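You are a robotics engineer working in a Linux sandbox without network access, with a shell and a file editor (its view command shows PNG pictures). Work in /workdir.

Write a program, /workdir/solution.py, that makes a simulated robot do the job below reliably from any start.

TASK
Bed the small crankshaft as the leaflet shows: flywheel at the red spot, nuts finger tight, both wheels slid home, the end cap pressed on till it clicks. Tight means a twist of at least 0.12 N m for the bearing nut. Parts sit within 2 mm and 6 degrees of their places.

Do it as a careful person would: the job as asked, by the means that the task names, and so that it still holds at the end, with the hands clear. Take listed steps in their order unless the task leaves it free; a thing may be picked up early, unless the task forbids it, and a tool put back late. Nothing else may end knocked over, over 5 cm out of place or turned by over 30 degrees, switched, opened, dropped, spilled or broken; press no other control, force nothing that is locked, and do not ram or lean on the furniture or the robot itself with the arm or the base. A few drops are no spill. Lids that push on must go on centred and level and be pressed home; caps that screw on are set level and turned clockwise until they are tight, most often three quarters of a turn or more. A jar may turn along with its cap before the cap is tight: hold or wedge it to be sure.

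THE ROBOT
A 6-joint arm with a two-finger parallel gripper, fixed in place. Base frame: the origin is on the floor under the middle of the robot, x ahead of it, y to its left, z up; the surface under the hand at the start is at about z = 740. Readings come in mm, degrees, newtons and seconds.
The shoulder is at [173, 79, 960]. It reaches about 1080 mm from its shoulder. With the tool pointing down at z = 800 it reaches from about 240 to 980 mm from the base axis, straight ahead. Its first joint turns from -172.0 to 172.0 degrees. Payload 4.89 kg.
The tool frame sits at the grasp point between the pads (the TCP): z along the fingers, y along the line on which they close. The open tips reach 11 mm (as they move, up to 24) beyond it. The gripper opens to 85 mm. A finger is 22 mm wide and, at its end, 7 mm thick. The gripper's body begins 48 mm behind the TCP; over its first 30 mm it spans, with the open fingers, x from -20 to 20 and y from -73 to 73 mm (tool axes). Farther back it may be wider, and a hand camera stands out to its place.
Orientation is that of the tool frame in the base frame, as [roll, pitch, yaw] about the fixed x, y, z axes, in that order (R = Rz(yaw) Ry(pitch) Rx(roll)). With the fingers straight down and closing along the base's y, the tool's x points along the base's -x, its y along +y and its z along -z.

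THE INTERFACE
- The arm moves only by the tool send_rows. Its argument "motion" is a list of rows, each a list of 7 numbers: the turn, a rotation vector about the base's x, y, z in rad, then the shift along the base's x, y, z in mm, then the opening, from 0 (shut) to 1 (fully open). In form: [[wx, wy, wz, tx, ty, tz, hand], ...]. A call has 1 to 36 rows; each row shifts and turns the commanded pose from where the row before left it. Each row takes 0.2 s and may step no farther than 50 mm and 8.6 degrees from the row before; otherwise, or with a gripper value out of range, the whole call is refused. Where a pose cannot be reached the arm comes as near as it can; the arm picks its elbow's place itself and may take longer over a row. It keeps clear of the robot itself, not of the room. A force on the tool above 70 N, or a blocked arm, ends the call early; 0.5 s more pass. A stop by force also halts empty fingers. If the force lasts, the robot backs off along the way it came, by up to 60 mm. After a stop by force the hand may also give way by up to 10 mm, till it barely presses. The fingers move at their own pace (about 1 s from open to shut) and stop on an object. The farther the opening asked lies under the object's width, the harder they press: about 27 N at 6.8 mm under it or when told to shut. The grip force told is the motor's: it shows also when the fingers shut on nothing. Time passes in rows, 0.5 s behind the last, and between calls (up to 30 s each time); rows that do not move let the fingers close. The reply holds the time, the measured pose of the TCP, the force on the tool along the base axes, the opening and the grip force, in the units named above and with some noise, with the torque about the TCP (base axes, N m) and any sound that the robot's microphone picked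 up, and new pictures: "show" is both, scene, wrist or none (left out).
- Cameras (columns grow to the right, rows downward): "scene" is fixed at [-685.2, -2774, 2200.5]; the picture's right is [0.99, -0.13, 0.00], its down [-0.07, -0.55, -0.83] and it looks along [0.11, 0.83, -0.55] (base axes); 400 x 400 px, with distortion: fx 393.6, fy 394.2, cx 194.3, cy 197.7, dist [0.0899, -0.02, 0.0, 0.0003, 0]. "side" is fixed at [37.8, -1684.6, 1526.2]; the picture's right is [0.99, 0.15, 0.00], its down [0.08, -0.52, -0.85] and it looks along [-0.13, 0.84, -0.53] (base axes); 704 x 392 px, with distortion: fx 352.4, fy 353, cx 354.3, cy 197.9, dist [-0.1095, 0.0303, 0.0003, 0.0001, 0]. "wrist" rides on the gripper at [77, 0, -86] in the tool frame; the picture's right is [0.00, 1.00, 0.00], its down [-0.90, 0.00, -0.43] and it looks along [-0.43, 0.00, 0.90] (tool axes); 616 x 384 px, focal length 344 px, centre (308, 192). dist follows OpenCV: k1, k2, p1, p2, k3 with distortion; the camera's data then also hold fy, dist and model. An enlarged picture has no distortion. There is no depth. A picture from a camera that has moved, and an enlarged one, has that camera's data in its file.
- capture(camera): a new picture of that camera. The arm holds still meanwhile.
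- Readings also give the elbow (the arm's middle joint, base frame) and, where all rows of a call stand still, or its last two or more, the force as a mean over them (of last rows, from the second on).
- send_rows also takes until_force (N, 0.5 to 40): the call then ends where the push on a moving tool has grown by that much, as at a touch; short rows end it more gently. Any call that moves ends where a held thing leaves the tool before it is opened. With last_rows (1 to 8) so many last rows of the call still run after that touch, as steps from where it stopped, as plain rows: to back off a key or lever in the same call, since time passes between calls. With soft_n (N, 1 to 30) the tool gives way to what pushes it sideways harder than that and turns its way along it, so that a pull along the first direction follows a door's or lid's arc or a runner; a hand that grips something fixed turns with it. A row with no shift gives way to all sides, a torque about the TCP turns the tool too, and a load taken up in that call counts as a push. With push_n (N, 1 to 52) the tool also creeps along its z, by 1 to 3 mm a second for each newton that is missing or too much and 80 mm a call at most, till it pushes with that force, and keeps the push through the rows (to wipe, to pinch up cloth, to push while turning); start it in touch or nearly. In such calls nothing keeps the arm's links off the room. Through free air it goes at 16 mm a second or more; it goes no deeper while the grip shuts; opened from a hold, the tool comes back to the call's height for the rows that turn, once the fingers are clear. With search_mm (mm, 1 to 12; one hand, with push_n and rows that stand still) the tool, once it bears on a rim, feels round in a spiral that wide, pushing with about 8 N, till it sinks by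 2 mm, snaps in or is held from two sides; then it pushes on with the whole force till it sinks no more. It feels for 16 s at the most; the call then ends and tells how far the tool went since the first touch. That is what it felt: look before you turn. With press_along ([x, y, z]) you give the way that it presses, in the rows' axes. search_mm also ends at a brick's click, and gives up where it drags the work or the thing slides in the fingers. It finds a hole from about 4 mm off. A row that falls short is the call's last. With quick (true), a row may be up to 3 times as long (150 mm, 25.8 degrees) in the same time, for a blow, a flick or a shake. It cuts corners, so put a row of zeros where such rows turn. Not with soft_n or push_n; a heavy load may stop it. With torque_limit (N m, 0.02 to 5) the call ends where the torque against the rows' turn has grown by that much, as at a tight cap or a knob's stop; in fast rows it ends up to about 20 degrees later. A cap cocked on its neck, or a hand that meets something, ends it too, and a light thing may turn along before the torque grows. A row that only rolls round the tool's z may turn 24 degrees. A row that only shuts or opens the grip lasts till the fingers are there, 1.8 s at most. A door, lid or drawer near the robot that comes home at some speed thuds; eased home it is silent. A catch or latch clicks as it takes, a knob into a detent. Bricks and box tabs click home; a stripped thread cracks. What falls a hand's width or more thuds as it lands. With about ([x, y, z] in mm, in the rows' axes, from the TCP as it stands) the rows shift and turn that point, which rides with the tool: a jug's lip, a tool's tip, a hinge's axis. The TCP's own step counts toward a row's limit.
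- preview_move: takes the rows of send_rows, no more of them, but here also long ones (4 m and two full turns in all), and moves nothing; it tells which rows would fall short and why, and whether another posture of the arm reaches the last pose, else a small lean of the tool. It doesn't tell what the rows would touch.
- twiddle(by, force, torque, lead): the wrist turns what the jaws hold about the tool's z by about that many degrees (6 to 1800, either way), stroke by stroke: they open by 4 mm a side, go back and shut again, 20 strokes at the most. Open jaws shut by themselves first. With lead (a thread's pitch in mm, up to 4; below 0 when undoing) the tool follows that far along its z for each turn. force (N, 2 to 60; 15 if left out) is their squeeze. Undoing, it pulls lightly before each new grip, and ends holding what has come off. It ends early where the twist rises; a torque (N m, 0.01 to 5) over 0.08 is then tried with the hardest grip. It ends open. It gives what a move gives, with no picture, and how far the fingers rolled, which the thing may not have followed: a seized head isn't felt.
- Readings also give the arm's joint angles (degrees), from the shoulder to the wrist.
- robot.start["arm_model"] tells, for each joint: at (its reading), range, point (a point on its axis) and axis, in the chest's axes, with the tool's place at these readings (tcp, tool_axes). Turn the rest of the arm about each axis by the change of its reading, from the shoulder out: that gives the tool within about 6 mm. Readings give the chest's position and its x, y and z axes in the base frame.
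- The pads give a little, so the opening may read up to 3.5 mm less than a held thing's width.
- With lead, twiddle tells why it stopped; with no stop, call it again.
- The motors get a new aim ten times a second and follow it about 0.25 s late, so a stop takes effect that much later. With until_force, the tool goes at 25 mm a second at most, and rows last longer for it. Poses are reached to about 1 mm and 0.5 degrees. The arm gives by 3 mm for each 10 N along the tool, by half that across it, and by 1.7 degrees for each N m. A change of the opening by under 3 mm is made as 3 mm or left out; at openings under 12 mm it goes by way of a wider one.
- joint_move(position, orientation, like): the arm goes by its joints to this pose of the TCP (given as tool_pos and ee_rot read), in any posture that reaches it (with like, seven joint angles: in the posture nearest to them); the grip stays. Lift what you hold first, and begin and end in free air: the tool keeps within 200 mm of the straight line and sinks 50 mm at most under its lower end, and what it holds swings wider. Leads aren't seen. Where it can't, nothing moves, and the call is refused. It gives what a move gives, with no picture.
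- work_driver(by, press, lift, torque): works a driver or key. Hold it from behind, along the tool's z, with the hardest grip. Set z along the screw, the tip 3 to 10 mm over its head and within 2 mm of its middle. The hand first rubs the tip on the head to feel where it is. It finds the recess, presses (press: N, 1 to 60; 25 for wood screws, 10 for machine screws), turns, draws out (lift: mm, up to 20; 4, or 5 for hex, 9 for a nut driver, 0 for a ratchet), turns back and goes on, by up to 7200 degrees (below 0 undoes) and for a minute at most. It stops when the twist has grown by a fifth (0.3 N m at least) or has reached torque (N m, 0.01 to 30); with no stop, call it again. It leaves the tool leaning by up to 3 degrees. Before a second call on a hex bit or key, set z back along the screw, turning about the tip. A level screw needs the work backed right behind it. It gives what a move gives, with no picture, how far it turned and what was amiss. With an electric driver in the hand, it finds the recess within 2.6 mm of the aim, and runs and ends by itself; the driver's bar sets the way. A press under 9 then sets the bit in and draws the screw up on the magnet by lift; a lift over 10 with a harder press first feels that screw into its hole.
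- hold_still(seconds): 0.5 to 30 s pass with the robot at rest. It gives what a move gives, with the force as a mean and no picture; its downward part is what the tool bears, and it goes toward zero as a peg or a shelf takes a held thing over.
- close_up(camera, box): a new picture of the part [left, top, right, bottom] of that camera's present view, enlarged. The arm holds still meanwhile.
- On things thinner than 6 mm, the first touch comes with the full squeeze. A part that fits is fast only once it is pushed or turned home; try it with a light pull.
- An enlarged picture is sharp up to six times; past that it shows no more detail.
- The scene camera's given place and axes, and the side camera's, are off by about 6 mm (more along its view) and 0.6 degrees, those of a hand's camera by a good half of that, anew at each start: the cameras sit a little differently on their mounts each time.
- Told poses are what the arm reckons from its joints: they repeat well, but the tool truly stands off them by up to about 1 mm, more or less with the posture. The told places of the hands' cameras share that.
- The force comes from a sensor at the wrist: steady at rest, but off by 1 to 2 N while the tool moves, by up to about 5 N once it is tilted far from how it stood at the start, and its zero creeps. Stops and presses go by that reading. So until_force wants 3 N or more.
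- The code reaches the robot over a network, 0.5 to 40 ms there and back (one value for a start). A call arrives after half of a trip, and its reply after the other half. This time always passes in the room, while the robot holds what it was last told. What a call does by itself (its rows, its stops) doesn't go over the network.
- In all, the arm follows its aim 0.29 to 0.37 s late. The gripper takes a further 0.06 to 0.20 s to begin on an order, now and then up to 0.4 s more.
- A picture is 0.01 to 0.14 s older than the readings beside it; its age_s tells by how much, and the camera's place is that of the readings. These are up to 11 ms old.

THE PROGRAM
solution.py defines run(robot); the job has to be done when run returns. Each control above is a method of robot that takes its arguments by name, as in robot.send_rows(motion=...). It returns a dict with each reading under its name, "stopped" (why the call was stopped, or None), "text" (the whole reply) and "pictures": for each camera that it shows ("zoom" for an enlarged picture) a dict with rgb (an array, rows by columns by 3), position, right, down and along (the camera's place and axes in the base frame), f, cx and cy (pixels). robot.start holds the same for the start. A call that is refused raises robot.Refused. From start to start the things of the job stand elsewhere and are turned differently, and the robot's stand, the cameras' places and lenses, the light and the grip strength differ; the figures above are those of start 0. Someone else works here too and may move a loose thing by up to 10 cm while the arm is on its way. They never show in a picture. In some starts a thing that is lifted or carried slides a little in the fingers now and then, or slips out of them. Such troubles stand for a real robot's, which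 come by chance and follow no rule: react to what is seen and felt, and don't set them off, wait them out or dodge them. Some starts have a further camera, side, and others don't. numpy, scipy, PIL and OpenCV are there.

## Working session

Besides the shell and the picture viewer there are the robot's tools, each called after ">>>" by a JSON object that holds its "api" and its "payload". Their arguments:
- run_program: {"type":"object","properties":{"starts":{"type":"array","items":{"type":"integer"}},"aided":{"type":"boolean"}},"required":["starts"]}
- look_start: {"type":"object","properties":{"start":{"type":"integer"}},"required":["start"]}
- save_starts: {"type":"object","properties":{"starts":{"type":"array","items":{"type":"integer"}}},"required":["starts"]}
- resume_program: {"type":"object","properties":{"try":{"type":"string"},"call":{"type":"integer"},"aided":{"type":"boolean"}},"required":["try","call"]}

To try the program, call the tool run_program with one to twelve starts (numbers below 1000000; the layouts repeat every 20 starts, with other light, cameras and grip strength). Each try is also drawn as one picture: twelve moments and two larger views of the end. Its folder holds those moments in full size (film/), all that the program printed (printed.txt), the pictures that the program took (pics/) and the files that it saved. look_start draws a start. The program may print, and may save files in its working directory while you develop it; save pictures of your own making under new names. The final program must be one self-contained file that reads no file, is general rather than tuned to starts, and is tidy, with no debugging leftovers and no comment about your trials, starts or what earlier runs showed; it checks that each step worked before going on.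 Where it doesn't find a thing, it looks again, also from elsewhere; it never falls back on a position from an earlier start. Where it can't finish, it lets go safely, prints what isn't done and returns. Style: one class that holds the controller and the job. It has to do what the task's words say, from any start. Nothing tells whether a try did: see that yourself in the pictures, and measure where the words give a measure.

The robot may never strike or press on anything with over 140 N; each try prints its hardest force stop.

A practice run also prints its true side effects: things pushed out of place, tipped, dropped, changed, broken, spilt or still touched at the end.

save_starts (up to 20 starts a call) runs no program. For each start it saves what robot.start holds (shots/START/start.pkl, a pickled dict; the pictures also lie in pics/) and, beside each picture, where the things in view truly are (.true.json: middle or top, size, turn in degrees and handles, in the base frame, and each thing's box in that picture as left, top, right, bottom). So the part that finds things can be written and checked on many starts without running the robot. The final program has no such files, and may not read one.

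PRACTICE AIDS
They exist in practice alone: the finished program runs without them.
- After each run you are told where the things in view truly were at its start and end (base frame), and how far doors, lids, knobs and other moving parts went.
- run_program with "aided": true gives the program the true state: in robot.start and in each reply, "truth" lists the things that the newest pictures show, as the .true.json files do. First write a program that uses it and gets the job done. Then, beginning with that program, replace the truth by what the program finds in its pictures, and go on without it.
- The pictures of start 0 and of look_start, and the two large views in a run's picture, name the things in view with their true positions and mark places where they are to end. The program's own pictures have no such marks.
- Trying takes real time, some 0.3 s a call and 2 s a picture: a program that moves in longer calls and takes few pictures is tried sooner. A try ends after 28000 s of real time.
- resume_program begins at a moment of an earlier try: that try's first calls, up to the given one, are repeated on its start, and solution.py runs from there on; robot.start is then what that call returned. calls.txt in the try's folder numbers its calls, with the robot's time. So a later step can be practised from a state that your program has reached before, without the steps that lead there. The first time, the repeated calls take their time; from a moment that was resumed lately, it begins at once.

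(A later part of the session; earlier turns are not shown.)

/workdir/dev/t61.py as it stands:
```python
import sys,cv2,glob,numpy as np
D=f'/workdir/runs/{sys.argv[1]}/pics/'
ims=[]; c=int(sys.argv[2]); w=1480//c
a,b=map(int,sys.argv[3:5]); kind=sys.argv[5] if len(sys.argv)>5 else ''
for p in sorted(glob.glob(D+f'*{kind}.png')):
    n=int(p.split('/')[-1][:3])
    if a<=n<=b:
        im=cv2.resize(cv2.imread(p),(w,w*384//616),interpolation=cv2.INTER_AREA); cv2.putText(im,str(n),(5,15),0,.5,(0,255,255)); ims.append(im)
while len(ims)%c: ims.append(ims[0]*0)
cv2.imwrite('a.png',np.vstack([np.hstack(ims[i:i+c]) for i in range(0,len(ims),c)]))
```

>>> {"api": "run_program", "payload": {"starts": [340,341,342,343,344,345,346,347,348,349]}}

```text
start 340: the program ran to its end; ended at 1428 s after 568 calls; force stops 0; side effects: none; picture: runs/048_start340/film.png
truly, at the start (base frame, mm): small crankshaft middle [680.0, -143.0, 774.0], turned 180.0 degrees; half bearing middle [684.0, 274.0, 749.0], turned -148.0 degrees; half bearing middle [585.0, 41.0, 749.0], turned -106.0 degrees; bearing keep middle [732.0, -7.0, 745.0], turned -84.0 degrees; wick oiler middle [539.0, 68.0, 754.0], turned 166.0 degrees; half bearing middle [449.0, -40.0, 749.0], turned 35.0 degrees; half bearing middle [471.0, 157.0, 749.0], turned -65.0 degrees; bearing keep middle [321.0, 37.0, 745.0], turned 30.0 degrees; wick oiler middle [745.0, 154.0, 754.0], turned -22.0 degrees; flywheel middle [565.0, -364.0, 801.0], turned 90.0 degrees; road pinion middle [690.0, 185.0, 784.0], turned -90.0 degrees; bearing nut middle [767.0, -126.0, 745.0], turned -13.0 degrees; bearing nut middle [671.0, -274.0, 745.0], turned 97.0 degrees; bearing nut middle [758.0, -205.0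, 745.0], turned -59.0 degrees; bearing nut middle [751.0, -322.0, 745.0], turned -142.0 degrees; end cap middle [695.0, -352.0, 784.0], turned 90.0 degrees
truly, at the end (base frame, mm): small crankshaft middle [560.0, -144.0, 805.0], turned 1.0 degrees; half bearing middle [560.0, -90.0, 806.0], turned -90.0 degrees; half bearing middle [560.0, -190.0, 824.0], turned -90.0 degrees; bearing keep middle [560.0, -190.0, 838.0], turned 0.0 degrees; wick oiler middle [560.0, -190.0, 848.0], turned 151.0 degrees; half bearing middle [560.0, -190.0, 806.0], turned 90.0 degrees; half bearing middle [560.0, -90.0, 824.0], turned -90.0 degrees; bearing keep middle [560.0, -90.0, 838.0], turned 0.0 degrees; wick oiler middle [560.0, -90.0, 848.0], turned -46.0 degrees; flywheel middle [560.0, -221.0, 814.0], turned 113.0 degrees; bearing nut middle [587.0, -190.0, 848.0], turned -12.0 degrees; bearing nut middle [587.0, -90.0, 848.0], turned 117.0 degrees; bearing nut middle [533.0, -190.0, 848.0], turned -80.0 degrees; bearing nut middle [533.0, -90.0, 848.0], turned 168.0 degrees; end cap middle [560.0, -244.0, 815.0], turned 179.0 degrees; leaflet middle [899.0, -140.0, 873.0], turned -90.0 degrees
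The crankshaft is bedded, with all parts on.

start 341: the program ran to its end; ended at 1444 s after 489 calls; force stops 0; side effects: none; picture: runs/048_start341/film.png
truly, at the start (base frame, mm): small crankshaft middle [780.0, -143.0, 774.0], turned 180.0 degrees; half bearing middle [850.0, 232.0, 749.0], turned -126.0 degrees; half bearing middle [698.0, 44.0, 749.0], turned -99.0 degrees; bearing keep middle [844.0, 26.0, 745.0], turned 65.0 degrees; wick oiler middle [726.0, -90.0, 754.0], turned -21.0 degrees; half bearing middle [791.0, 252.0, 749.0], turned -85.0 degrees; half bearing middle [559.0, 148.0, 749.0], turned -72.0 degrees; bearing keep middle [873.0, 129.0, 745.0], turned -28.0 degrees; wick oiler middle [552.0, 23.0, 754.0], turned 114.0 degrees; flywheel middle [665.0, -364.0, 801.0], turned 90.0 degrees; road pinion middle [790.0, 185.0, 784.0], turned -90.0 degrees; bearing nut middle [752.0, 71.0, 745.0], turned 150.0 degrees; bearing nut middle [830.0, -88.0, 745.0], turned 86.0 degrees; bearing nut middle [853.0, -151.0, 745.0], turned 52.0 degrees; end cap middle [795.0, -352.0, 784.0], turned 90.0 degrees
truly, at the end (base frame, mm): small crankshaft middle [661.0, -144.0, 805.0], turned 1.0 degrees; half bearing middle [660.0, -190.0, 806.0], turned -90.0 degrees; half bearing middle [660.0, -190.0, 824.0], turned -90.0 degrees; bearing keep middle [660.0, -90.0, 838.0], turned 0.0 degrees; wick oiler middle [660.0, -90.0, 848.0], turned -36.0 degrees; half bearing middle [660.0, -90.0, 806.0], turned -90.0 degrees; half bearing middle [660.0, -90.0, 824.0], turned -90.0 degrees; bearing keep middle [660.0, -190.0, 838.0], turned 0.0 degrees; wick oiler middle [660.0, -190.0, 848.0], turned 99.0 degrees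; flywheel middle [660.0, -221.0, 814.0], turned 42.0 degrees; road pinion middle [660.0, -61.0, 814.0], turned -179.0 degrees; bearing nut middle [687.0, -90.0, 848.0], turned 116.0 degrees; bearing nut middle [633.0, -190.0, 848.0], turned 56.0 degrees; bearing nut middle [687.0, -190.0, 848.0], turned 48.0 degrees; bearing nut middle [633.0, -90.0, 848.0], turned -13.0 degrees; end cap middle [660.0, -244.0, 815.0], turned 7.0 degrees
The crankshaft is bedded, with all parts on.

start 342: the program ran to its end; ended at 1353 s after 474 calls; force stops 0; side effects: none; picture: runs/048_start342/film.png
truly, at the start (base frame, mm): 
truly, at the end (base frame, mm): small crankshaft middle [569.0, 295.0, 805.0], turned 46.0 degrees; half bearing middle [530.0, 333.0, 806.0], turned -45.0 degrees; half bearing middle [601.0, 262.0, 824.0], turned -45.0 degrees; bearing keep middle [531.0, 332.0, 838.0], turned -135.0 degrees; wick oiler middle [601.0, 262.0, 848.0], turned -18.0 degrees; half bearing middle [602.0, 262.0, 806.0], turned -45.0 degrees; bearing keep middle [601.0, 262.0, 838.0], turned -135.0 degrees; wick oiler middle [530.0, 332.0, 848.0], turned -135.0 degrees; flywheel middle [623.0, 240.0, 814.0], turned 168.0 degrees; bearing nut middle [549.0, 351.0, 848.0], turned 98.0 degrees; bearing nut middle [620.0, 281.0, 848.0], turned 149.0 degrees; bearing nut middle [582.0, 243.0, 848.0], turned 38.0 degrees; bearing nut middle [511.0, 313.0, 848.0], turned -107.0 degrees; end cap middle [639.0, 224.0, 815.0], turned 47.0 degrees; leaflet middle [805.0, 536.0, 873.0], turned -45.0 degrees
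The crankshaft is bedded, with all parts on.

start 343: the program ran to its end; ended at 2776 s after 822 calls; force stops 0; side effects: none; picture: runs/048_start343/film.png
truly, at the start (base frame, mm): 
truly, at the end (base frame, mm): small crankshaft middle [638.0, 225.0, 805.0], turned -139.0 degrees; half bearing middle [672.0, 191.0, 806.0], turned 135.0 degrees; half bearing middle [601.0, 262.0, 824.0], turned -45.0 degrees; bearing keep middle [672.0, 191.0, 838.0], turned -135.0 degrees; wick oiler middle [601.0, 261.0, 848.0], turned -135.0 degrees; half bearing middle [601.0, 262.0, 806.0], turned -45.0 degrees; half bearing middle [672.0, 191.0, 824.0], turned -45.0 degrees; bearing keep middle [601.0, 261.0, 838.0], turned -135.0 degrees; wick oiler middle [672.0, 191.0, 848.0], turned -177.0 degrees; flywheel middle [692.0, 171.0, 814.0], turned 172.0 degrees; road pinion middle [499.0, 548.0, 784.0], turned -45.0 degrees; bearing nut middle [582.0, 243.0, 848.0], turned -148.0 degrees; bearing nut middle [620.0, 281.0, 848.0], turned -80.0 degrees; bearing nut middle [653.0, 172.0, 848.0], turned 161.0 degrees; bearing nut middle [691.0, 210.0, 848.0], turned -88.0 degrees; leaflet middle [838.0, 498.0, 873.0], turned -49.0 degrees
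The half bearing slipped out of the fingers and has to be found again.
The end cap slipped out of the fingers and has to be found again.
Stopped: no end cap could be found and picked up. Not fitted: 1 x end cap, 1 x pinion

start 344: the program ran to its end; ended at 1494 s after 524 calls; force stops 0; side effects: none; picture: runs/048_start344/film.png
truly, at the start (base frame, mm): 
truly, at the end (base frame, mm): small crankshaft middle [610.0, -94.0, 805.0], turned 80.0 degrees; half bearing middle [610.0, -140.0, 806.0], turned -90.0 degrees; half bearing middle [610.0, -140.0, 824.0], turned -90.0 degrees; bearing keep middle [610.0, -40.0, 838.0], turned -180.0 degrees; wick oiler middle [610.0, -40.0, 848.0], turned 156.0 degrees; half bearing middle [610.0, -39.0, 806.0], turned 90.0 degrees; half bearing middle [610.0, -39.0, 824.0], turned -90.0 degrees; bearing keep middle [610.0, -140.0, 838.0], turned 0.0 degrees; wick oiler middle [610.0, -140.0, 848.0], turned 97.0 degrees; flywheel middle [610.0, -170.0, 814.0], turned 152.0 degrees; road pinion middle [610.0, -11.0, 814.0], turned -180.0 degrees; bearing nut middle [583.0, -140.0, 848.0], turned 55.0 degrees; bearing nut middle [637.0, -40.0, 848.0], turned 174.0 degrees; bearing nut middle [583.0, -40.0, 848.0], turned 106.0 degrees; bearing nut middle [637.0, -140.0, 848.0], turned 46.0 degrees; leaflet middle [958.0, -80.0, 873.0], turned -91.0 degrees
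The crankshaft is bedded, with all parts on.

start 345: the program ran to its end; ended at 1472 s after 523 calls; force stops 0; side effects: none; picture: runs/048_start345/film.png
truly, at the start (base frame, mm): 
truly, at the end (base frame, mm): small crankshaft middle [660.0, -94.0, 805.0], turned 1.0 degrees; half bearing middle [660.0, -39.0, 806.0], turned -90.0 degrees; half bearing middle [660.0, -140.0, 824.0], turned -90.0 degrees; bearing keep middle [660.0, -40.0, 838.0], turned 0.0 degrees; wick oiler middle [660.0, -40.0, 848.0], turned 18.0 degrees; half bearing middle [660.0, -140.0, 806.0], turned 90.0 degrees; half bearing middle [660.0, -39.0, 824.0], turned -90.0 degrees; bearing keep middle [660.0, -140.0, 838.0], turned -180.0 degrees; wick oiler middle [660.0, -140.0, 848.0], turned -149.0 degrees; flywheel middle [660.0, -170.0, 814.0], turned 4.0 degrees; bearing nut middle [687.0, -40.0, 848.0], turned -126.0 degrees; bearing nut middle [687.0, -140.0, 848.0], turned -74.0 degrees; bearing nut middle [633.0, -140.0, 848.0], turned 114.0 degrees; bearing nut middle [633.0, -40.0, 848.0], turned 45.0 degrees; leaflet middle [997.0, -145.0, 873.0], turned -90.0 degrees
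The crankshaft is bedded, with all parts on.

start 346: the program ran to its end; ended at 1398 s after 506 calls; force stops 0; side effects: none; picture: runs/048_start346/film.png
truly, at the start (base frame, mm): 
truly, at the end (base frame, mm): small crankshaft middle [561.0, -144.0, 805.0], turned 1.0 degrees; half bearing middle [560.0, -190.0, 806.0], turned -90.0 degrees; half bearing middle [560.0, -89.0, 824.0], turned -90.0 degrees; bearing keep middle [560.0, -190.0, 838.0], turned 0.0 degrees; wick oiler middle [560.0, -90.0, 848.0], turned 53.0 degrees; half bearing middle [560.0, -89.0, 806.0], turned 90.0 degrees; half bearing middle [560.0, -190.0, 824.0], turned -90.0 degrees; bearing keep middle [560.0, -90.0, 838.0], turned 0.0 degrees; wick oiler middle [560.0, -190.0, 848.0], turned -64.0 degrees; flywheel middle [560.0, -220.0, 814.0], turned 5.0 degrees; bearing nut middle [533.0, -90.0, 848.0], turned 164.0 degrees; bearing nut middle [587.0, -90.0, 848.0], turned -69.0 degrees; bearing nut middle [587.0, -190.0, 848.0], turned -137.0 degrees; bearing nut middle [533.0, -190.0, 848.0], turned -129.0 degrees; leaflet middle [895.0, -239.0, 873.0], turned -93.0 degrees
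The crankshaft is bedded, with all parts on.

start 347: the program ran to its end; ended at 1547 s after 567 calls; force stops 0; side effects: none; picture: runs/048_start347/film.png
truly, at the start (base frame, mm): small crankshaft middle [780.0, -193.0, 774.0], turned -180.0 degrees; half bearing middle [967.0, 104.0, 749.0], turned -147.0 degrees; half bearing middle [619.0, -25.0, 749.0], turned -60.0 degrees; bearing keep middle [778.0, 62.0, 745.0], turned 46.0 degrees; half bearing middle [400.0, 30.0, 749.0], turned 122.0 degrees; half bearing middle [635.0, 73.0, 749.0], turned -123.0 degrees; bearing keep middle [713.0, 213.0, 745.0], turned -87.0 degrees; wick oiler middle [661.0, 21.0, 754.0], turned 74.0 degrees; flywheel middle [665.0, -414.0, 801.0], turned 90.0 degrees; bearing nut middle [815.0, -8.0, 745.0], turned 140.0 degrees; bearing nut middle [782.0, -411.0, 745.0], turned -85.0 degrees; end cap middle [795.0, -402.0, 784.0], turned 90.0 degrees
truly, at the end (base frame, mm): small crankshaft middle [660.0, -194.0, 805.0], turned 176.0 degrees; half bearing middle [660.0, -139.0, 806.0], turned -90.0 degrees; half bearing middle [660.0, -139.0, 824.0], turned -90.0 degrees; bearing keep middle [660.0, -140.0, 838.0], turned 0.0 degrees; wick oiler middle [660.0, -139.0, 848.0], turned -62.0 degrees; half bearing middle [660.0, -240.0, 806.0], turned 90.0 degrees; half bearing middle [660.0, -240.0, 824.0], turned -90.0 degrees; bearing keep middle [660.0, -239.0, 838.0], turned -180.0 degrees; wick oiler middle [660.0, -239.0, 848.0], turned 59.0 degrees; flywheel middle [660.0, -270.0, 814.0], turned 8.0 degrees; bearing nut middle [687.0, -140.0, 848.0], turned 111.0 degrees; bearing nut middle [633.0, -240.0, 848.0], turned -68.0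 degrees; bearing nut middle [687.0, -240.0, 848.0], turned -136.0 degrees; bearing nut middle [633.0, -140.0, 848.0], turned -16.0 degrees; end cap middle [660.0, -293.0, 815.0], turned 0.0 degrees; leaflet middle [1006.0, -282.0, 873.0], turned -91.0 degrees
The crankshaft is bedded, with all parts on.

start 348: the program ran to its end; ended at 1681 s after 619 calls; force stops 0; side effects: none; picture: runs/048_start348/film.png
truly, at the start (base frame, mm): 
truly, at the end (base frame, mm): small crankshaft middle [610.0, -144.0, 805.0], turned 5.0 degrees; half bearing middle [610.0, -190.0, 806.0], turned 90.0 degrees; half bearing middle [610.0, -190.0, 824.0], turned -90.0 degrees; bearing keep middle [610.0, -190.0, 838.0], turned 0.0 degrees; wick oiler middle [610.0, -90.0, 848.0], turned -95.0 degrees; half bearing middle [610.0, -89.0, 824.0], turned -90.0 degrees; bearing keep middle [610.0, -90.0, 838.0], turned 0.0 degrees; wick oiler middle [609.0, -190.0, 848.0], turned 154.0 degrees; flywheel middle [610.0, -220.0, 814.0], turned 114.0 degrees; bearing nut middle [637.0, -190.0, 848.0], turned 44.0 degrees; bearing nut middle [637.0, -90.0, 848.0], turned 53.0 degrees; bearing nut middle [583.0, -190.0, 848.0], turned -67.0 degrees; bearing nut middle [583.0, -90.0, 848.0], turned 104.0 degrees; leaflet middle [949.0, -140.0, 873.0], turned -90.0 degrees
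The end cap slipped out of the fingers and has to be found again.
The end cap slipped out of the fingers and has to be found again.
The crankshaft is bedded, with all parts on.

start 349: the program ran to its end; ended at 1447 s after 487 calls; force stops 0; side effects: none; picture: runs/048_start349/film.png
truly, at the start (base frame, mm): small crankshaft middle [591.0, -511.0, 774.0], turned 135.0 degrees; half bearing middle [734.0, -367.0, 749.0], turned -119.0 degrees; bearing keep middle [833.0, -81.0, 745.0], turned -129.0 degrees; wick oiler middle [496.0, -242.0, 754.0], turned -169.0 degrees; half bearing middle [801.0, -228.0, 749.0], turned 179.0 degrees; half bearing middle [563.0, -255.0, 749.0], turned -135.0 degrees; bearing keep middle [857.0, -150.0, 745.0], turned 62.0 degrees; wick oiler middle [501.0, -337.0, 754.0], turned -18.0 degrees; flywheel middle [354.0, -587.0, 801.0], turned 45.0 degrees; bearing nut middle [710.0, -482.0, 745.0], turned 39.0 degrees; bearing nut middle [664.0, -387.0, 745.0], turned 26.0 degrees; bearing nut middle [606.0, -579.0, 745.0], turned -46.0 degrees; bearing nut middle [433.0, -653.0, 745.0], turned 8.0 degrees; end cap middle [454.0, -670.0, 784.0], turned 45.0 degrees
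truly, at the end (base frame, mm): small crankshaft middle [506.0, -427.0, 805.0], turned 134.0 degrees; half bearing middle [474.0, -460.0, 806.0], turned 45.0 degrees; half bearing middle [545.0, -389.0, 824.0], turned -135.0 degrees; bearing keep middle [474.0, -459.0, 838.0], turned 135.0 degrees; wick oiler middle [474.0, -459.0, 848.0], turned 176.0 degrees; half bearing middle [545.0, -389.0, 806.0], turned -135.0 degrees; half bearing middle [474.0, -460.0, 824.0], turned -135.0 degrees; bearing keep middle [544.0, -389.0, 838.0], turned -45.0 degrees; wick oiler middle [544.0, -389.0, 848.0], turned -11.0 degrees; flywheel middle [452.0, -482.0, 814.0], turned 111.0 degrees; bearing nut middle [455.0, -441.0, 848.0], turned 10.0 degrees; bearing nut middle [563.0, -408.0, 848.0], turned 10.0 degrees; bearing nut middle [493.0, -479.0, 848.0], turned -59.0 degrees; bearing nut middle [525.0, -370.0, 848.0], turned 62.0 degrees; end cap middle [436.0, -498.0, 815.0], turned 134.0 degrees; leaflet middle [748.0, -664.0, 873.0], turned -135.0 degrees
The crankshaft is bedded, with all parts on.
```

```bash
cd /workdir; md5sum solution.py /tmp/final_candidate_6.py; ls runs/048_start343/pics/*.png | xargs -n1 basename | sed 's/.png//;s/_zoom/z/;s/_wrist/w/' | tr '\n' ' '; echo; for s in 340 341 342 344 345 346 347 348 349; do echo -n "$s: "; ls runs/048_start$s/pics/*zoom.png | tail -16 | xargs -n1 basename | cut -c1-3 | tr '\n' ' '; echo; done
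```

```text
aafa54fc5b3c98976413edf7d27c0285  solution.py
aafa54fc5b3c98976413edf7d27c0285  /tmp/final_candidate_6.py
000_scene 000_side 000w 003w 006w 009z 012z 014z 017z 020z 021z 026w 029w 031w 035w 037w 040w 042w 044w 048w 051z 053z 056z 058z 061z 063z 066z 068z 071z 073z 076z 078z 084z 095z 096z 109z 113z 125z 126z 138z 142z 153z 154z 164z 167z 169z 183z 185z 190z 199z 200z 210z 214z 224z 225z 236w 238w 240w 242w 244w 246w 250w 252w 254w 256w 258w 262z 266z 270z 275z 278z 280z 283z 285z 287z 290z 292z 295z 299z 306z 307z 317z 320z 328z 329z 340z 343z 352z 353z 364z 368z 376z 377z 392z 395z 404z 405z 420z 423z 433z 434z 449z 453z 463z 464z 480z 483z 492z 493z 500z 504z 513z 514z 523z 526z 536z 537z 554z 558z 567w 569w 571w 573w 576w 578w 580w 583w 585w 588z 591z 593z 595z 599z 602z 605z 607z 609z 612z 615z 617z 620z 626z 628z 631z 633z 635z 637z 639z 643z 647w 650w 652w 654w 657w 659w 661w 663w 665w 668z 670z 672z 674z 676z 681z 686z 690z 694z 698z 703z 705z 707z 710z 713z 715z 718z 720z 722z 724z 728z 732w 735w 737w 739w 741w 743w 745w 747w 749w 751z 754z 756z 760z 764z 767z 771z 773z 777z 779z 781z 783z 785z 787z 790z 795z 798z 801z 803z 805z 808z 811w 813w 815w 817w 819w 821w 823w 825w 827w 830z 833z 835z 838z 843z 847z 851z 855z 859z 861z 864z 866z 869z 871z 873z 875z 877z 879z 882z 884z 888z 
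340: 526 534 535 552 557 565 566 581 585 594 595 606 608 610 620 622 
341: 450 459 462 471 472 489 493 502 503 515 518 527 528 539 541 543 
342: 438 447 450 460 461 475 479 487 488 500 504 512 513 523 525 527 
344: 484 493 497 506 507 523 527 535 536 550 553 562 563 572 574 576 
345: 469 485 489 497 498 510 513 523 524 535 538 543 558 560 573 575 
346: 461 473 474 490 495 503 504 517 521 531 532 541 543 545 556 558 
347: 509 520 523 532 533 545 547 549 564 568 583 587 600 604 617 621 
348: 575 601 603 605 610 618 626 635 636 645 648 658 659 672 674 676 
349: 451 461 464 472 473 489 493 502 503 513 516 526 527 535 537 539 
```

View /workdir/runs/048_start343/film.png

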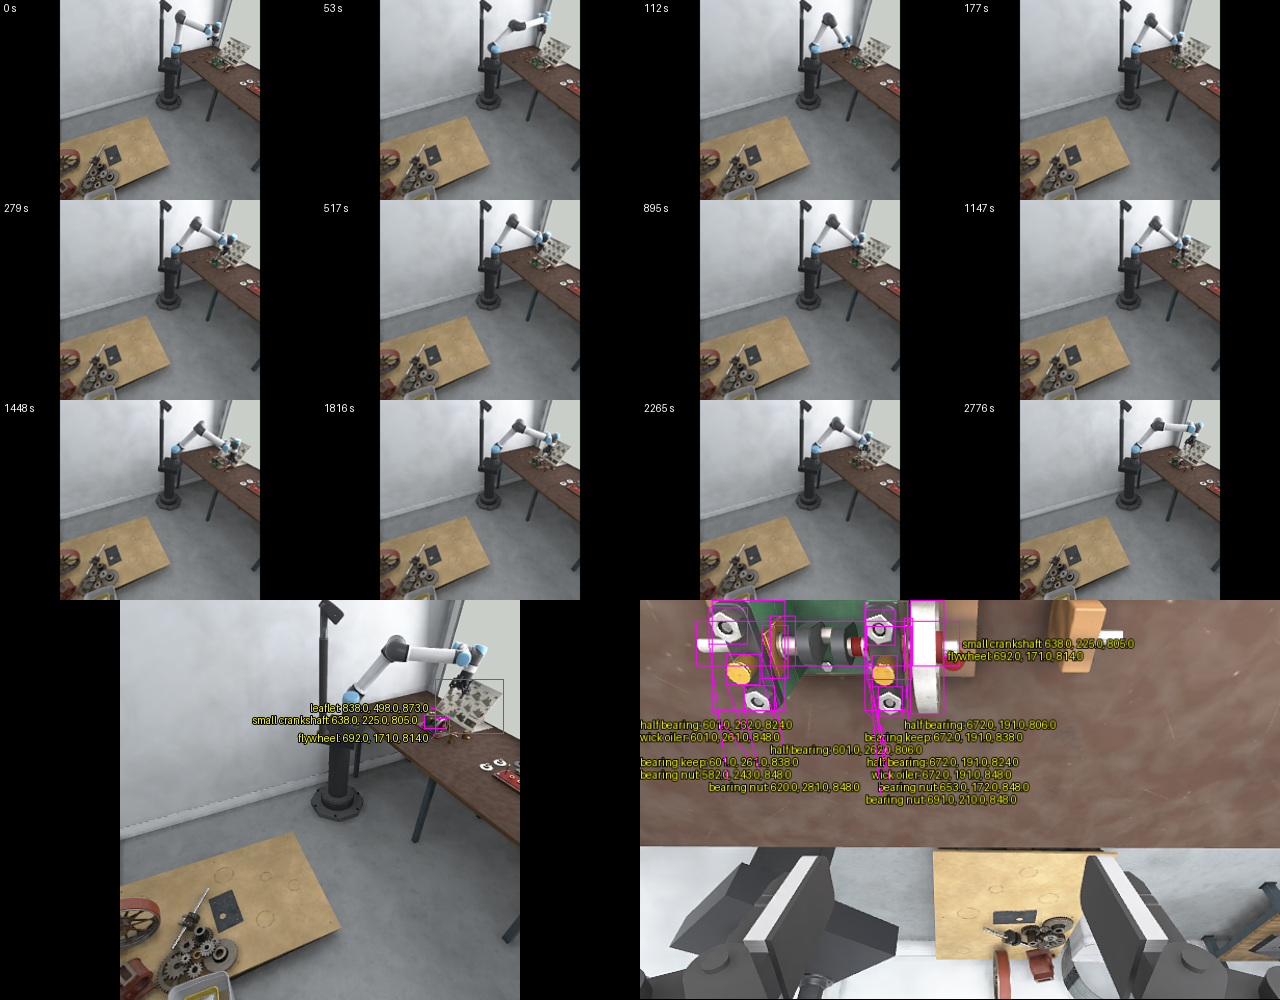

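```bash
cd /workdir/dev; python t61.py 048_start343 3 554 585; cp a.png b.png; python t61.py 048_start343 6 586 730 zoom
```

```text
(no output)
```

View /workdir/dev/b.png

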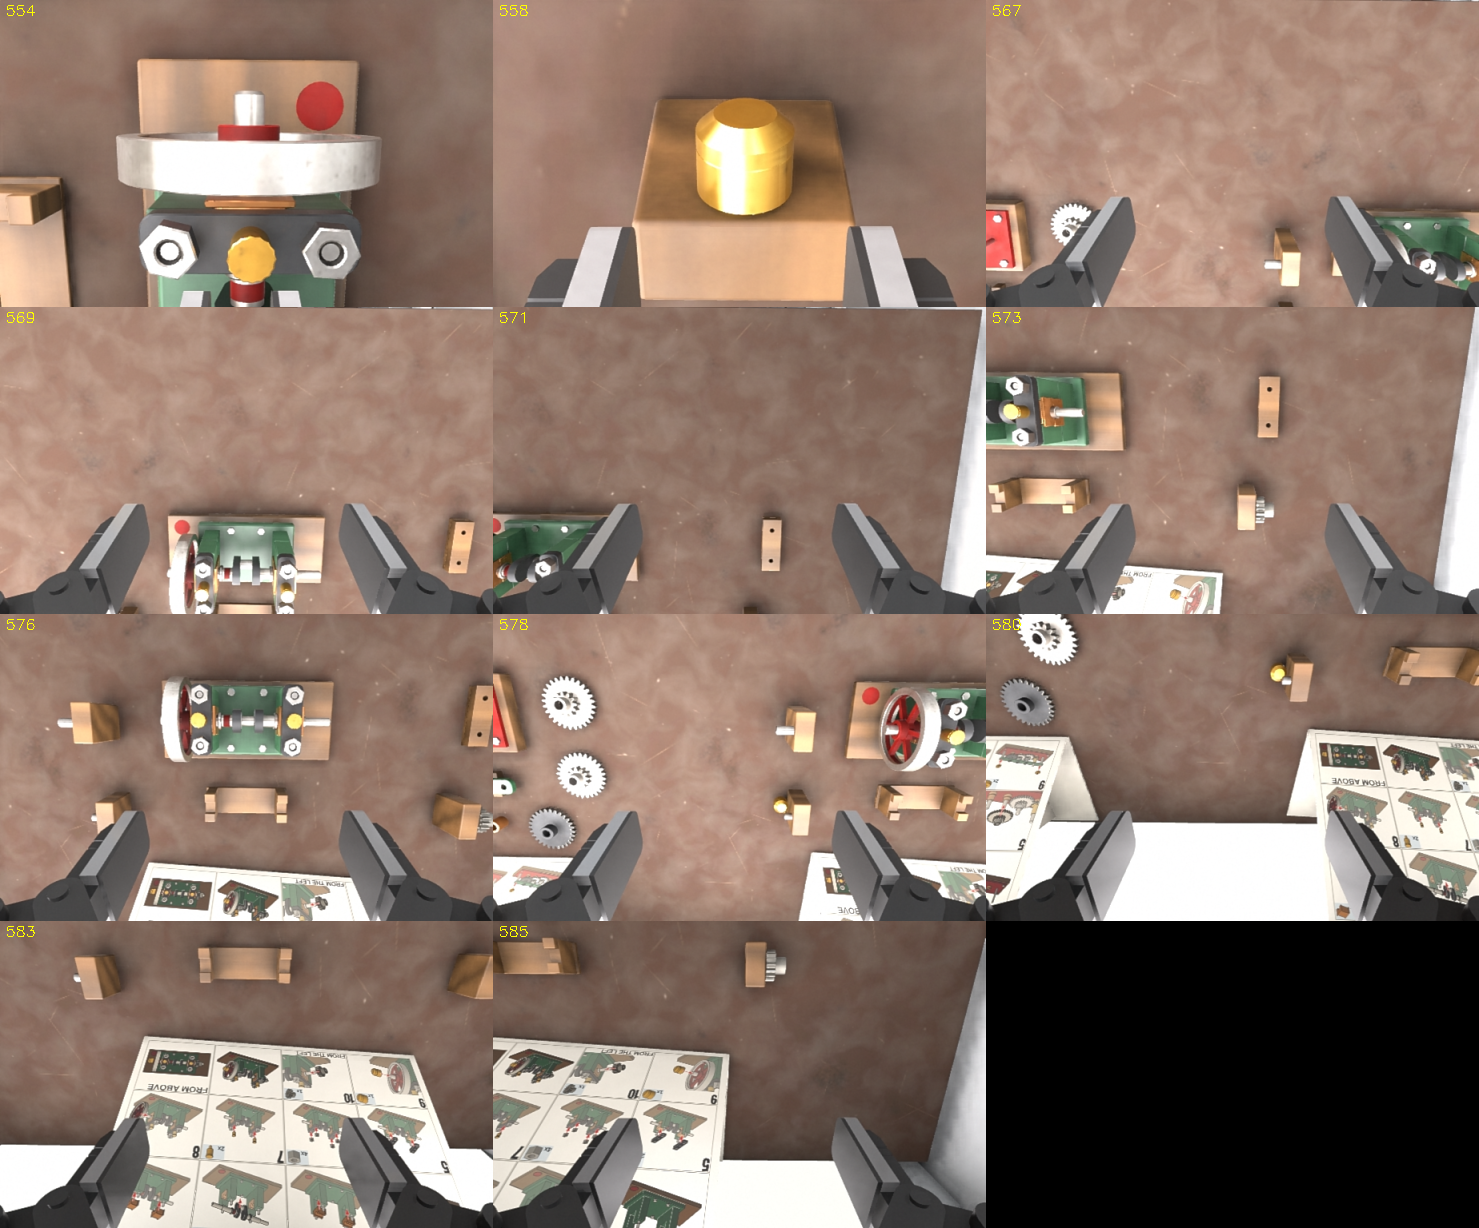

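View /workdir/dev/a.png

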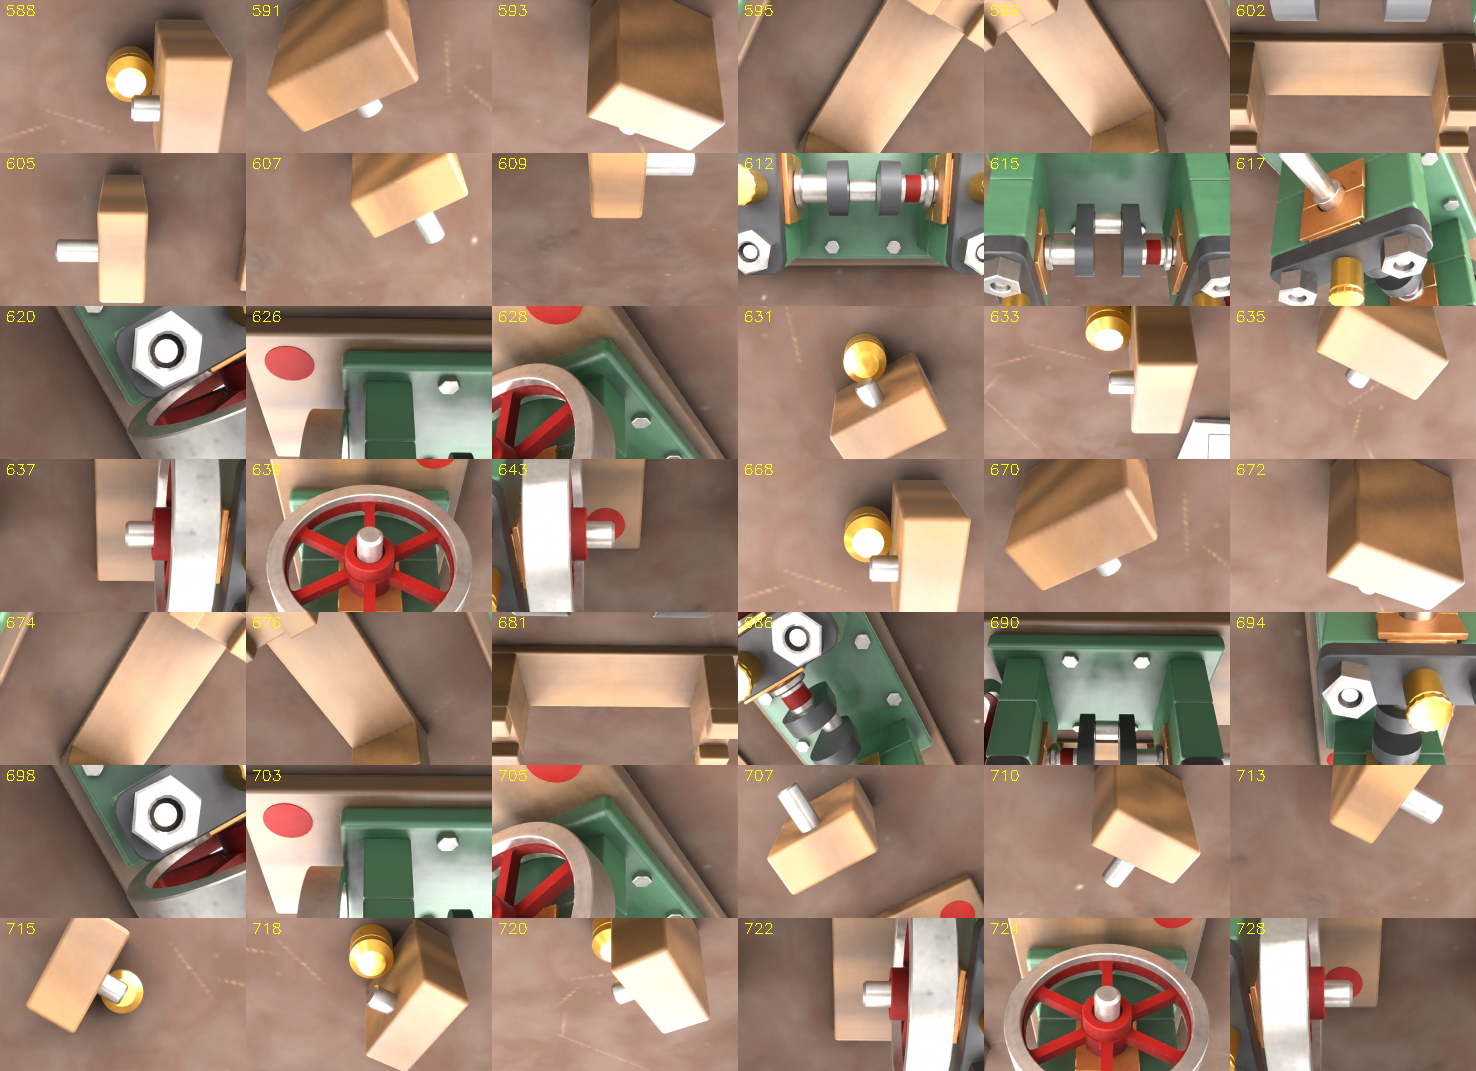

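```bash
cd /workdir; wc -l src/*; cat src/d_parts.py
```

```text
   834 src/a_geom.py
   245 src/b_arm.py
    99 src/c_map.py
   178 src/d_parts.py
   203 src/e_plan.py
   424 src/f_work.py
  1983 total

    # ---- finding the loose parts

    def look_at(self, points, height, best_slant=20, earlier=()):
        """A near picture of these points, from where few of them are hidden and unlike the earlier views."""
        target = points.mean(0)
        points = points[::len(points) // 60 + 1]
        near = [(inv(thing.pose), thing.shape.faces) for thing in self.things if thing is not self.held
                and 1 < norm(thing.pose[:3, 3] - target) < 150 + thing.shape.size]
        options = []
        for yaw, slant, distance in itertools.product(range(0, 360, 30), (20, 5, 35, 50), (200, 250, 320)):
            pose = self.viewpoint(target, distance, yaw + heading(self.base.pose[:2, 0]), slant)
            if reachable(pose):
                eye = carry(pose, self.mount[:3, 3])
                hidden = np.any([screened(carry(back, points), carry(back, eye), faces) for back, faces in near]
                                + [np.zeros(len(points), bool)], axis=0)
                alike = sum(max(0, unit(eye - target) @ unit(view.pose[:3, 3] - target) - 0.75) for view in earlier)
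                options.append((8 * hidden.mean() + 16 * alike + abs(slant - best_slant) / 20 + distance / 100
                                + way_between(self.aim, pose, None)[1] / 200, pose))
        return self.look_from([pose for _, pose in sorted(options, key=lambda option: option[0])], target, height)

    def recognise(self, view, patch):
        """The part that best explains the picture at this patch, if any does."""
        radius = np.clip(norm(np.ptp(patch, axis=0)) / 3.5, 9, 30)
        missing = [kind for kind in RESTS if kind not in STANDS and self.lacks(kind)]
        best, best_merit = None, 3
        for kind in missing:
            for turn, height, period in RESTS[kind]:
                yaws = np.arange(0, period or 1, min(8, 130 / SHAPES[kind].size))
                poses = [frame(*patch.mean(0)[:2], self.table + height, yaw) @ turn for yaw in yaws]
                for _, pose in sweep([view], SHAPES[kind], poses, radius, 1)[:3]:
                    part = Bag(kind=kind, shape=SHAPES[kind], pose=pose)
                    share = fit([view], part, (3, 3, 0.5, 0, 0, 6), self.things, (1.5, 1.2, 0.8, 0.8))
                    covered = pick_pixels(silhouette(view, [part], 1), project(view, patch)).mean()
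                    worth = merit([view], part, self.things) * covered ** 3 if share > 0.55 else 0
                    if worth > best_merit:
                        best, best_merit = part, worth
        return best

    def map_parts(self, views):
        """Takes a near look at everything on the table that is not yet known."""
        patches = self.patches(views)
        while patches:
            patches.sort(key=lambda patch: -norm(patch.mean(0) - self.aim[:3, 3]))
            patch = patches.pop()
            size = norm(np.ptp(patch, axis=0))
            wanted = size < 260 and any(self.lacks(kind) for kind in RESTS if kind not in STANDS)
            view = self.look_at(patch, np.clip(size + 45, 75, 170)) if wanted else None
            if view is None:
                self.add_pillar('unknown', patch, 40)
            for _ in range(4 if view else 0):
                rest = [each for each in self.patches([view]) if len(each) > 22
                        and norm(each[:, None, :] - patch[::len(patch) // 40 + 1], axis=2).min() < 5]
                if not rest:
                    break
                part = self.recognise(view, max(rest, key=len))
                if part:
                    self.add(part.kind, part.shape, part.pose)
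                else:
                    self.add_pillar('unknown', max(rest, key=len), 30)

    def lacks(self, kind):
        return sum(thing.kind == kind for thing in self.things) < COUNTS[kind]

    def loose(self, kind):
        return [thing for thing in self.things if thing.kind == kind and not thing.fitted]

    def find_again(self, step, point, quickly):
        """Looks for a part that was last known to be near the point, wherever and however it now lies."""
        kind = step.kind
        self.set_opening(85)
        if quickly and kind not in STANDS:
            self.look_round(point)
        if self.lacks(kind):
            self.search_table(kind, point)
        for stand in [thing for thing in self.things if kind in STANDS and thing.shape is STANDS[kind][0]]:
            self.search_space(kind, carry(stand.pose, SHAPES[kind].skin), 1)
        self.search_space(kind, carry(self.base.pose @ step.place, SHAPES[kind].skin), 4)

    def look_round(self, point):
        """Brings the map up to date round a place where something may have been moved or dropped."""
        point, views = np.r_[point[:2], self.table], []
        self.set_opening(85)
        for turn in (-50, 50):
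            views.append(self.look_from(self.viewpoint(point, distance, heading(point) + turn * share, slant)
                                        for share in (1, 0.5) for distance in (380, 330) for slant in (15, 28, 0, -15)))
        self.remap([view for view in views if view])

    def remap(self, views):
        """Forgets the loose things that have gone from these pictures, and finds those that are new."""
        loose = [thing for thing in self.things if thing.kind in (*TWINS, 'unknown')]
        for thing in [thing for thing in loose if not thing.fitted and not thing.stand]:
            seen = bare = 0
            for view in views:
                others = [other for other in self.things if other is not thing] + view.hand
                spot = silhouette(view, [thing]) & ~silhouette(view, others)
                seen, bare = seen + spot.sum(), bare + (spot & ~foreground(view, self.table_tint)).sum()
            if seen > 100 and (bare > 0.7 * seen or thing.kind == 'unknown'):
                self.forget(thing)
        self.map_parts(views)

    def novelties(self, pairs, height):
        """The points of each piece of space that is filled by something that the map lacks.

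        pairs are the first views of the table, each with a new one from the same place. Two of them
        have to agree; but where only one covers the table, all that it shows below that height counts.
        """
        grid = np.stack(np.meshgrid(*(np.arange(*span, 4.0) for span in ((-380, 420), (-560, 620), (3, 132))),
                                    indexing='ij'), -1)
        cells = carry(self.base.pose, grid)
        parts = [thing for thing in self.things if thing.kind in TWINS]
        fixtures = [thing for thing in self.things if thing.kind in ('base', 'stand', 'rack', 'leaflet')]
        covering, seen, filled = np.zeros((3, *grid.shape[:3]), np.int8)
        for old, view in pairs:
            was, hand = silhouette(view, self.first_parts, 3), silhouette(view, view.hand, 2.5)
            blind = was & silhouette(view, fixtures, 2) | silhouette(view, parts, 2.5) | hand
            new = foreground(view, self.table_tint) & (differences(old, view) | was) & ~blind
            new = ndimage.binary_dilation(ndimage.binary_opening(new, np.ones((2, 2))), iterations=2)
            pixels = project(view, cells)
            shown = in_picture(view, pixels) & pick_pixels(new | ~blind, pixels)
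            shown &= carry(inv(view.pose), cells)[..., 2] < pick_pixels(depths(view, fixtures), pixels) + 2
            covering += in_picture(view, pixels) & ~pick_pixels(hand, pixels)
            seen += shown
            filled += shown & pick_pixels(new, pixels)
        filled = (filled > 0.75 * seen) & ((filled >= 2) | (covering[..., :1] < 2) & (grid[..., 2] < height))
        labels, _ = ndimage.label(ndimage.binary_dilation(filled), np.ones((3, 3, 3)))
        cells, labels = cells[filled], labels[filled]
        return [cells[labels == k] for k in np.nonzero(np.bincount(labels) >= 10)[0]]

    def search_table(self, kind, point):
        """Takes the first pictures of the table again, and looks into what has changed since."""
        self.things = [thing for thing in self.things if thing.kind != 'unknown']
        pairs = [(old, view) for old in self.first_views if (view := self.look_from([old.tool]))]
        model = SHAPES[kind]
        spaces = [space for space in self.novelties(pairs, 2 * model.size)
                  if norm(np.ptp(space[:, :2], axis=0)) > 0.7 * model.size]
        spaces.sort(key=lambda space: abs(np.log(2.5 * len(space) / len(model.skin)))
                    + norm((space.mean(0) - point)[:2]) / 300)
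        guards = [self.add_pillar('unknown', space, space[:, 2].max() - self.table) for space in spaces]
        for space in spaces[:5]:
            self.search_space(kind, space, 10)
        for guard in guards:
            self.forget(guard)
        self.remap([view for _, view in pairs])

    def search_space(self, kind, points, lots):
        """Looks from three sides for a missing part in the space that these points fill."""
        if not self.lacks(kind):
            return
        model, views = SHAPES[kind], []
        low = points[points[:, 2] < points[:, 2].min() + 2 * model.size]
        for slant in (15, 40, 40):
            view = self.look_at(low, max(70, 2.8 * model.size, norm(np.ptp(low, axis=0))), slant, views)
            views += [view] if view else []
        others = [thing for thing in self.things if thing.kind != 'unknown']
        for poses in itertools.islice(likely_poses(kind, self.pared(points, views)), lots if len(views) > 1 else 0):
            part = coarse_to_fine(views, kind, poses, others)
            found = sorted(support([view], part, others)[0] for view in views)
            if part.share > 0.6 and found[-2] > 5 and sum(found) > 0.35 * support(views, part)[1]:
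                if part.merit > 100 or self.could_lie(part):
                    self.add(kind, model, part.pose)
                    return

    def pared(self, points, views):
        """The points without those through which one of the pictures shows the bare table."""
        free = np.zeros(len(points), bool)
        for view in views:
            pixels, scale = project(view, points), view.f / norm(points.mean(0) - view.pose[:3, 3])
            bare = ndimage.distance_transform_edt(~foreground(view, self.table_tint)) > 4 * scale
            free |= in_picture(view, pixels) & pick_pixels(bare, pixels)
        return points[~free] if (~free).sum() >= 10 else points

    def could_lie(self, part):
        """Whether a part could lie so: sunk into nothing, and borne by something."""
        cloud = self.cloud(part.pose[:3, 3], part.shape.size + 10, self.loose('unknown'))
        height = box_round(part, part.pose)[0, 0, 2] - self.table
        return height > -3 and overlap(part.shape, part.pose, cloud) < 4 and (
            height < 3 or overlap(part.shape, moved(part.pose, -5 * Z), cloud) > 2)
```

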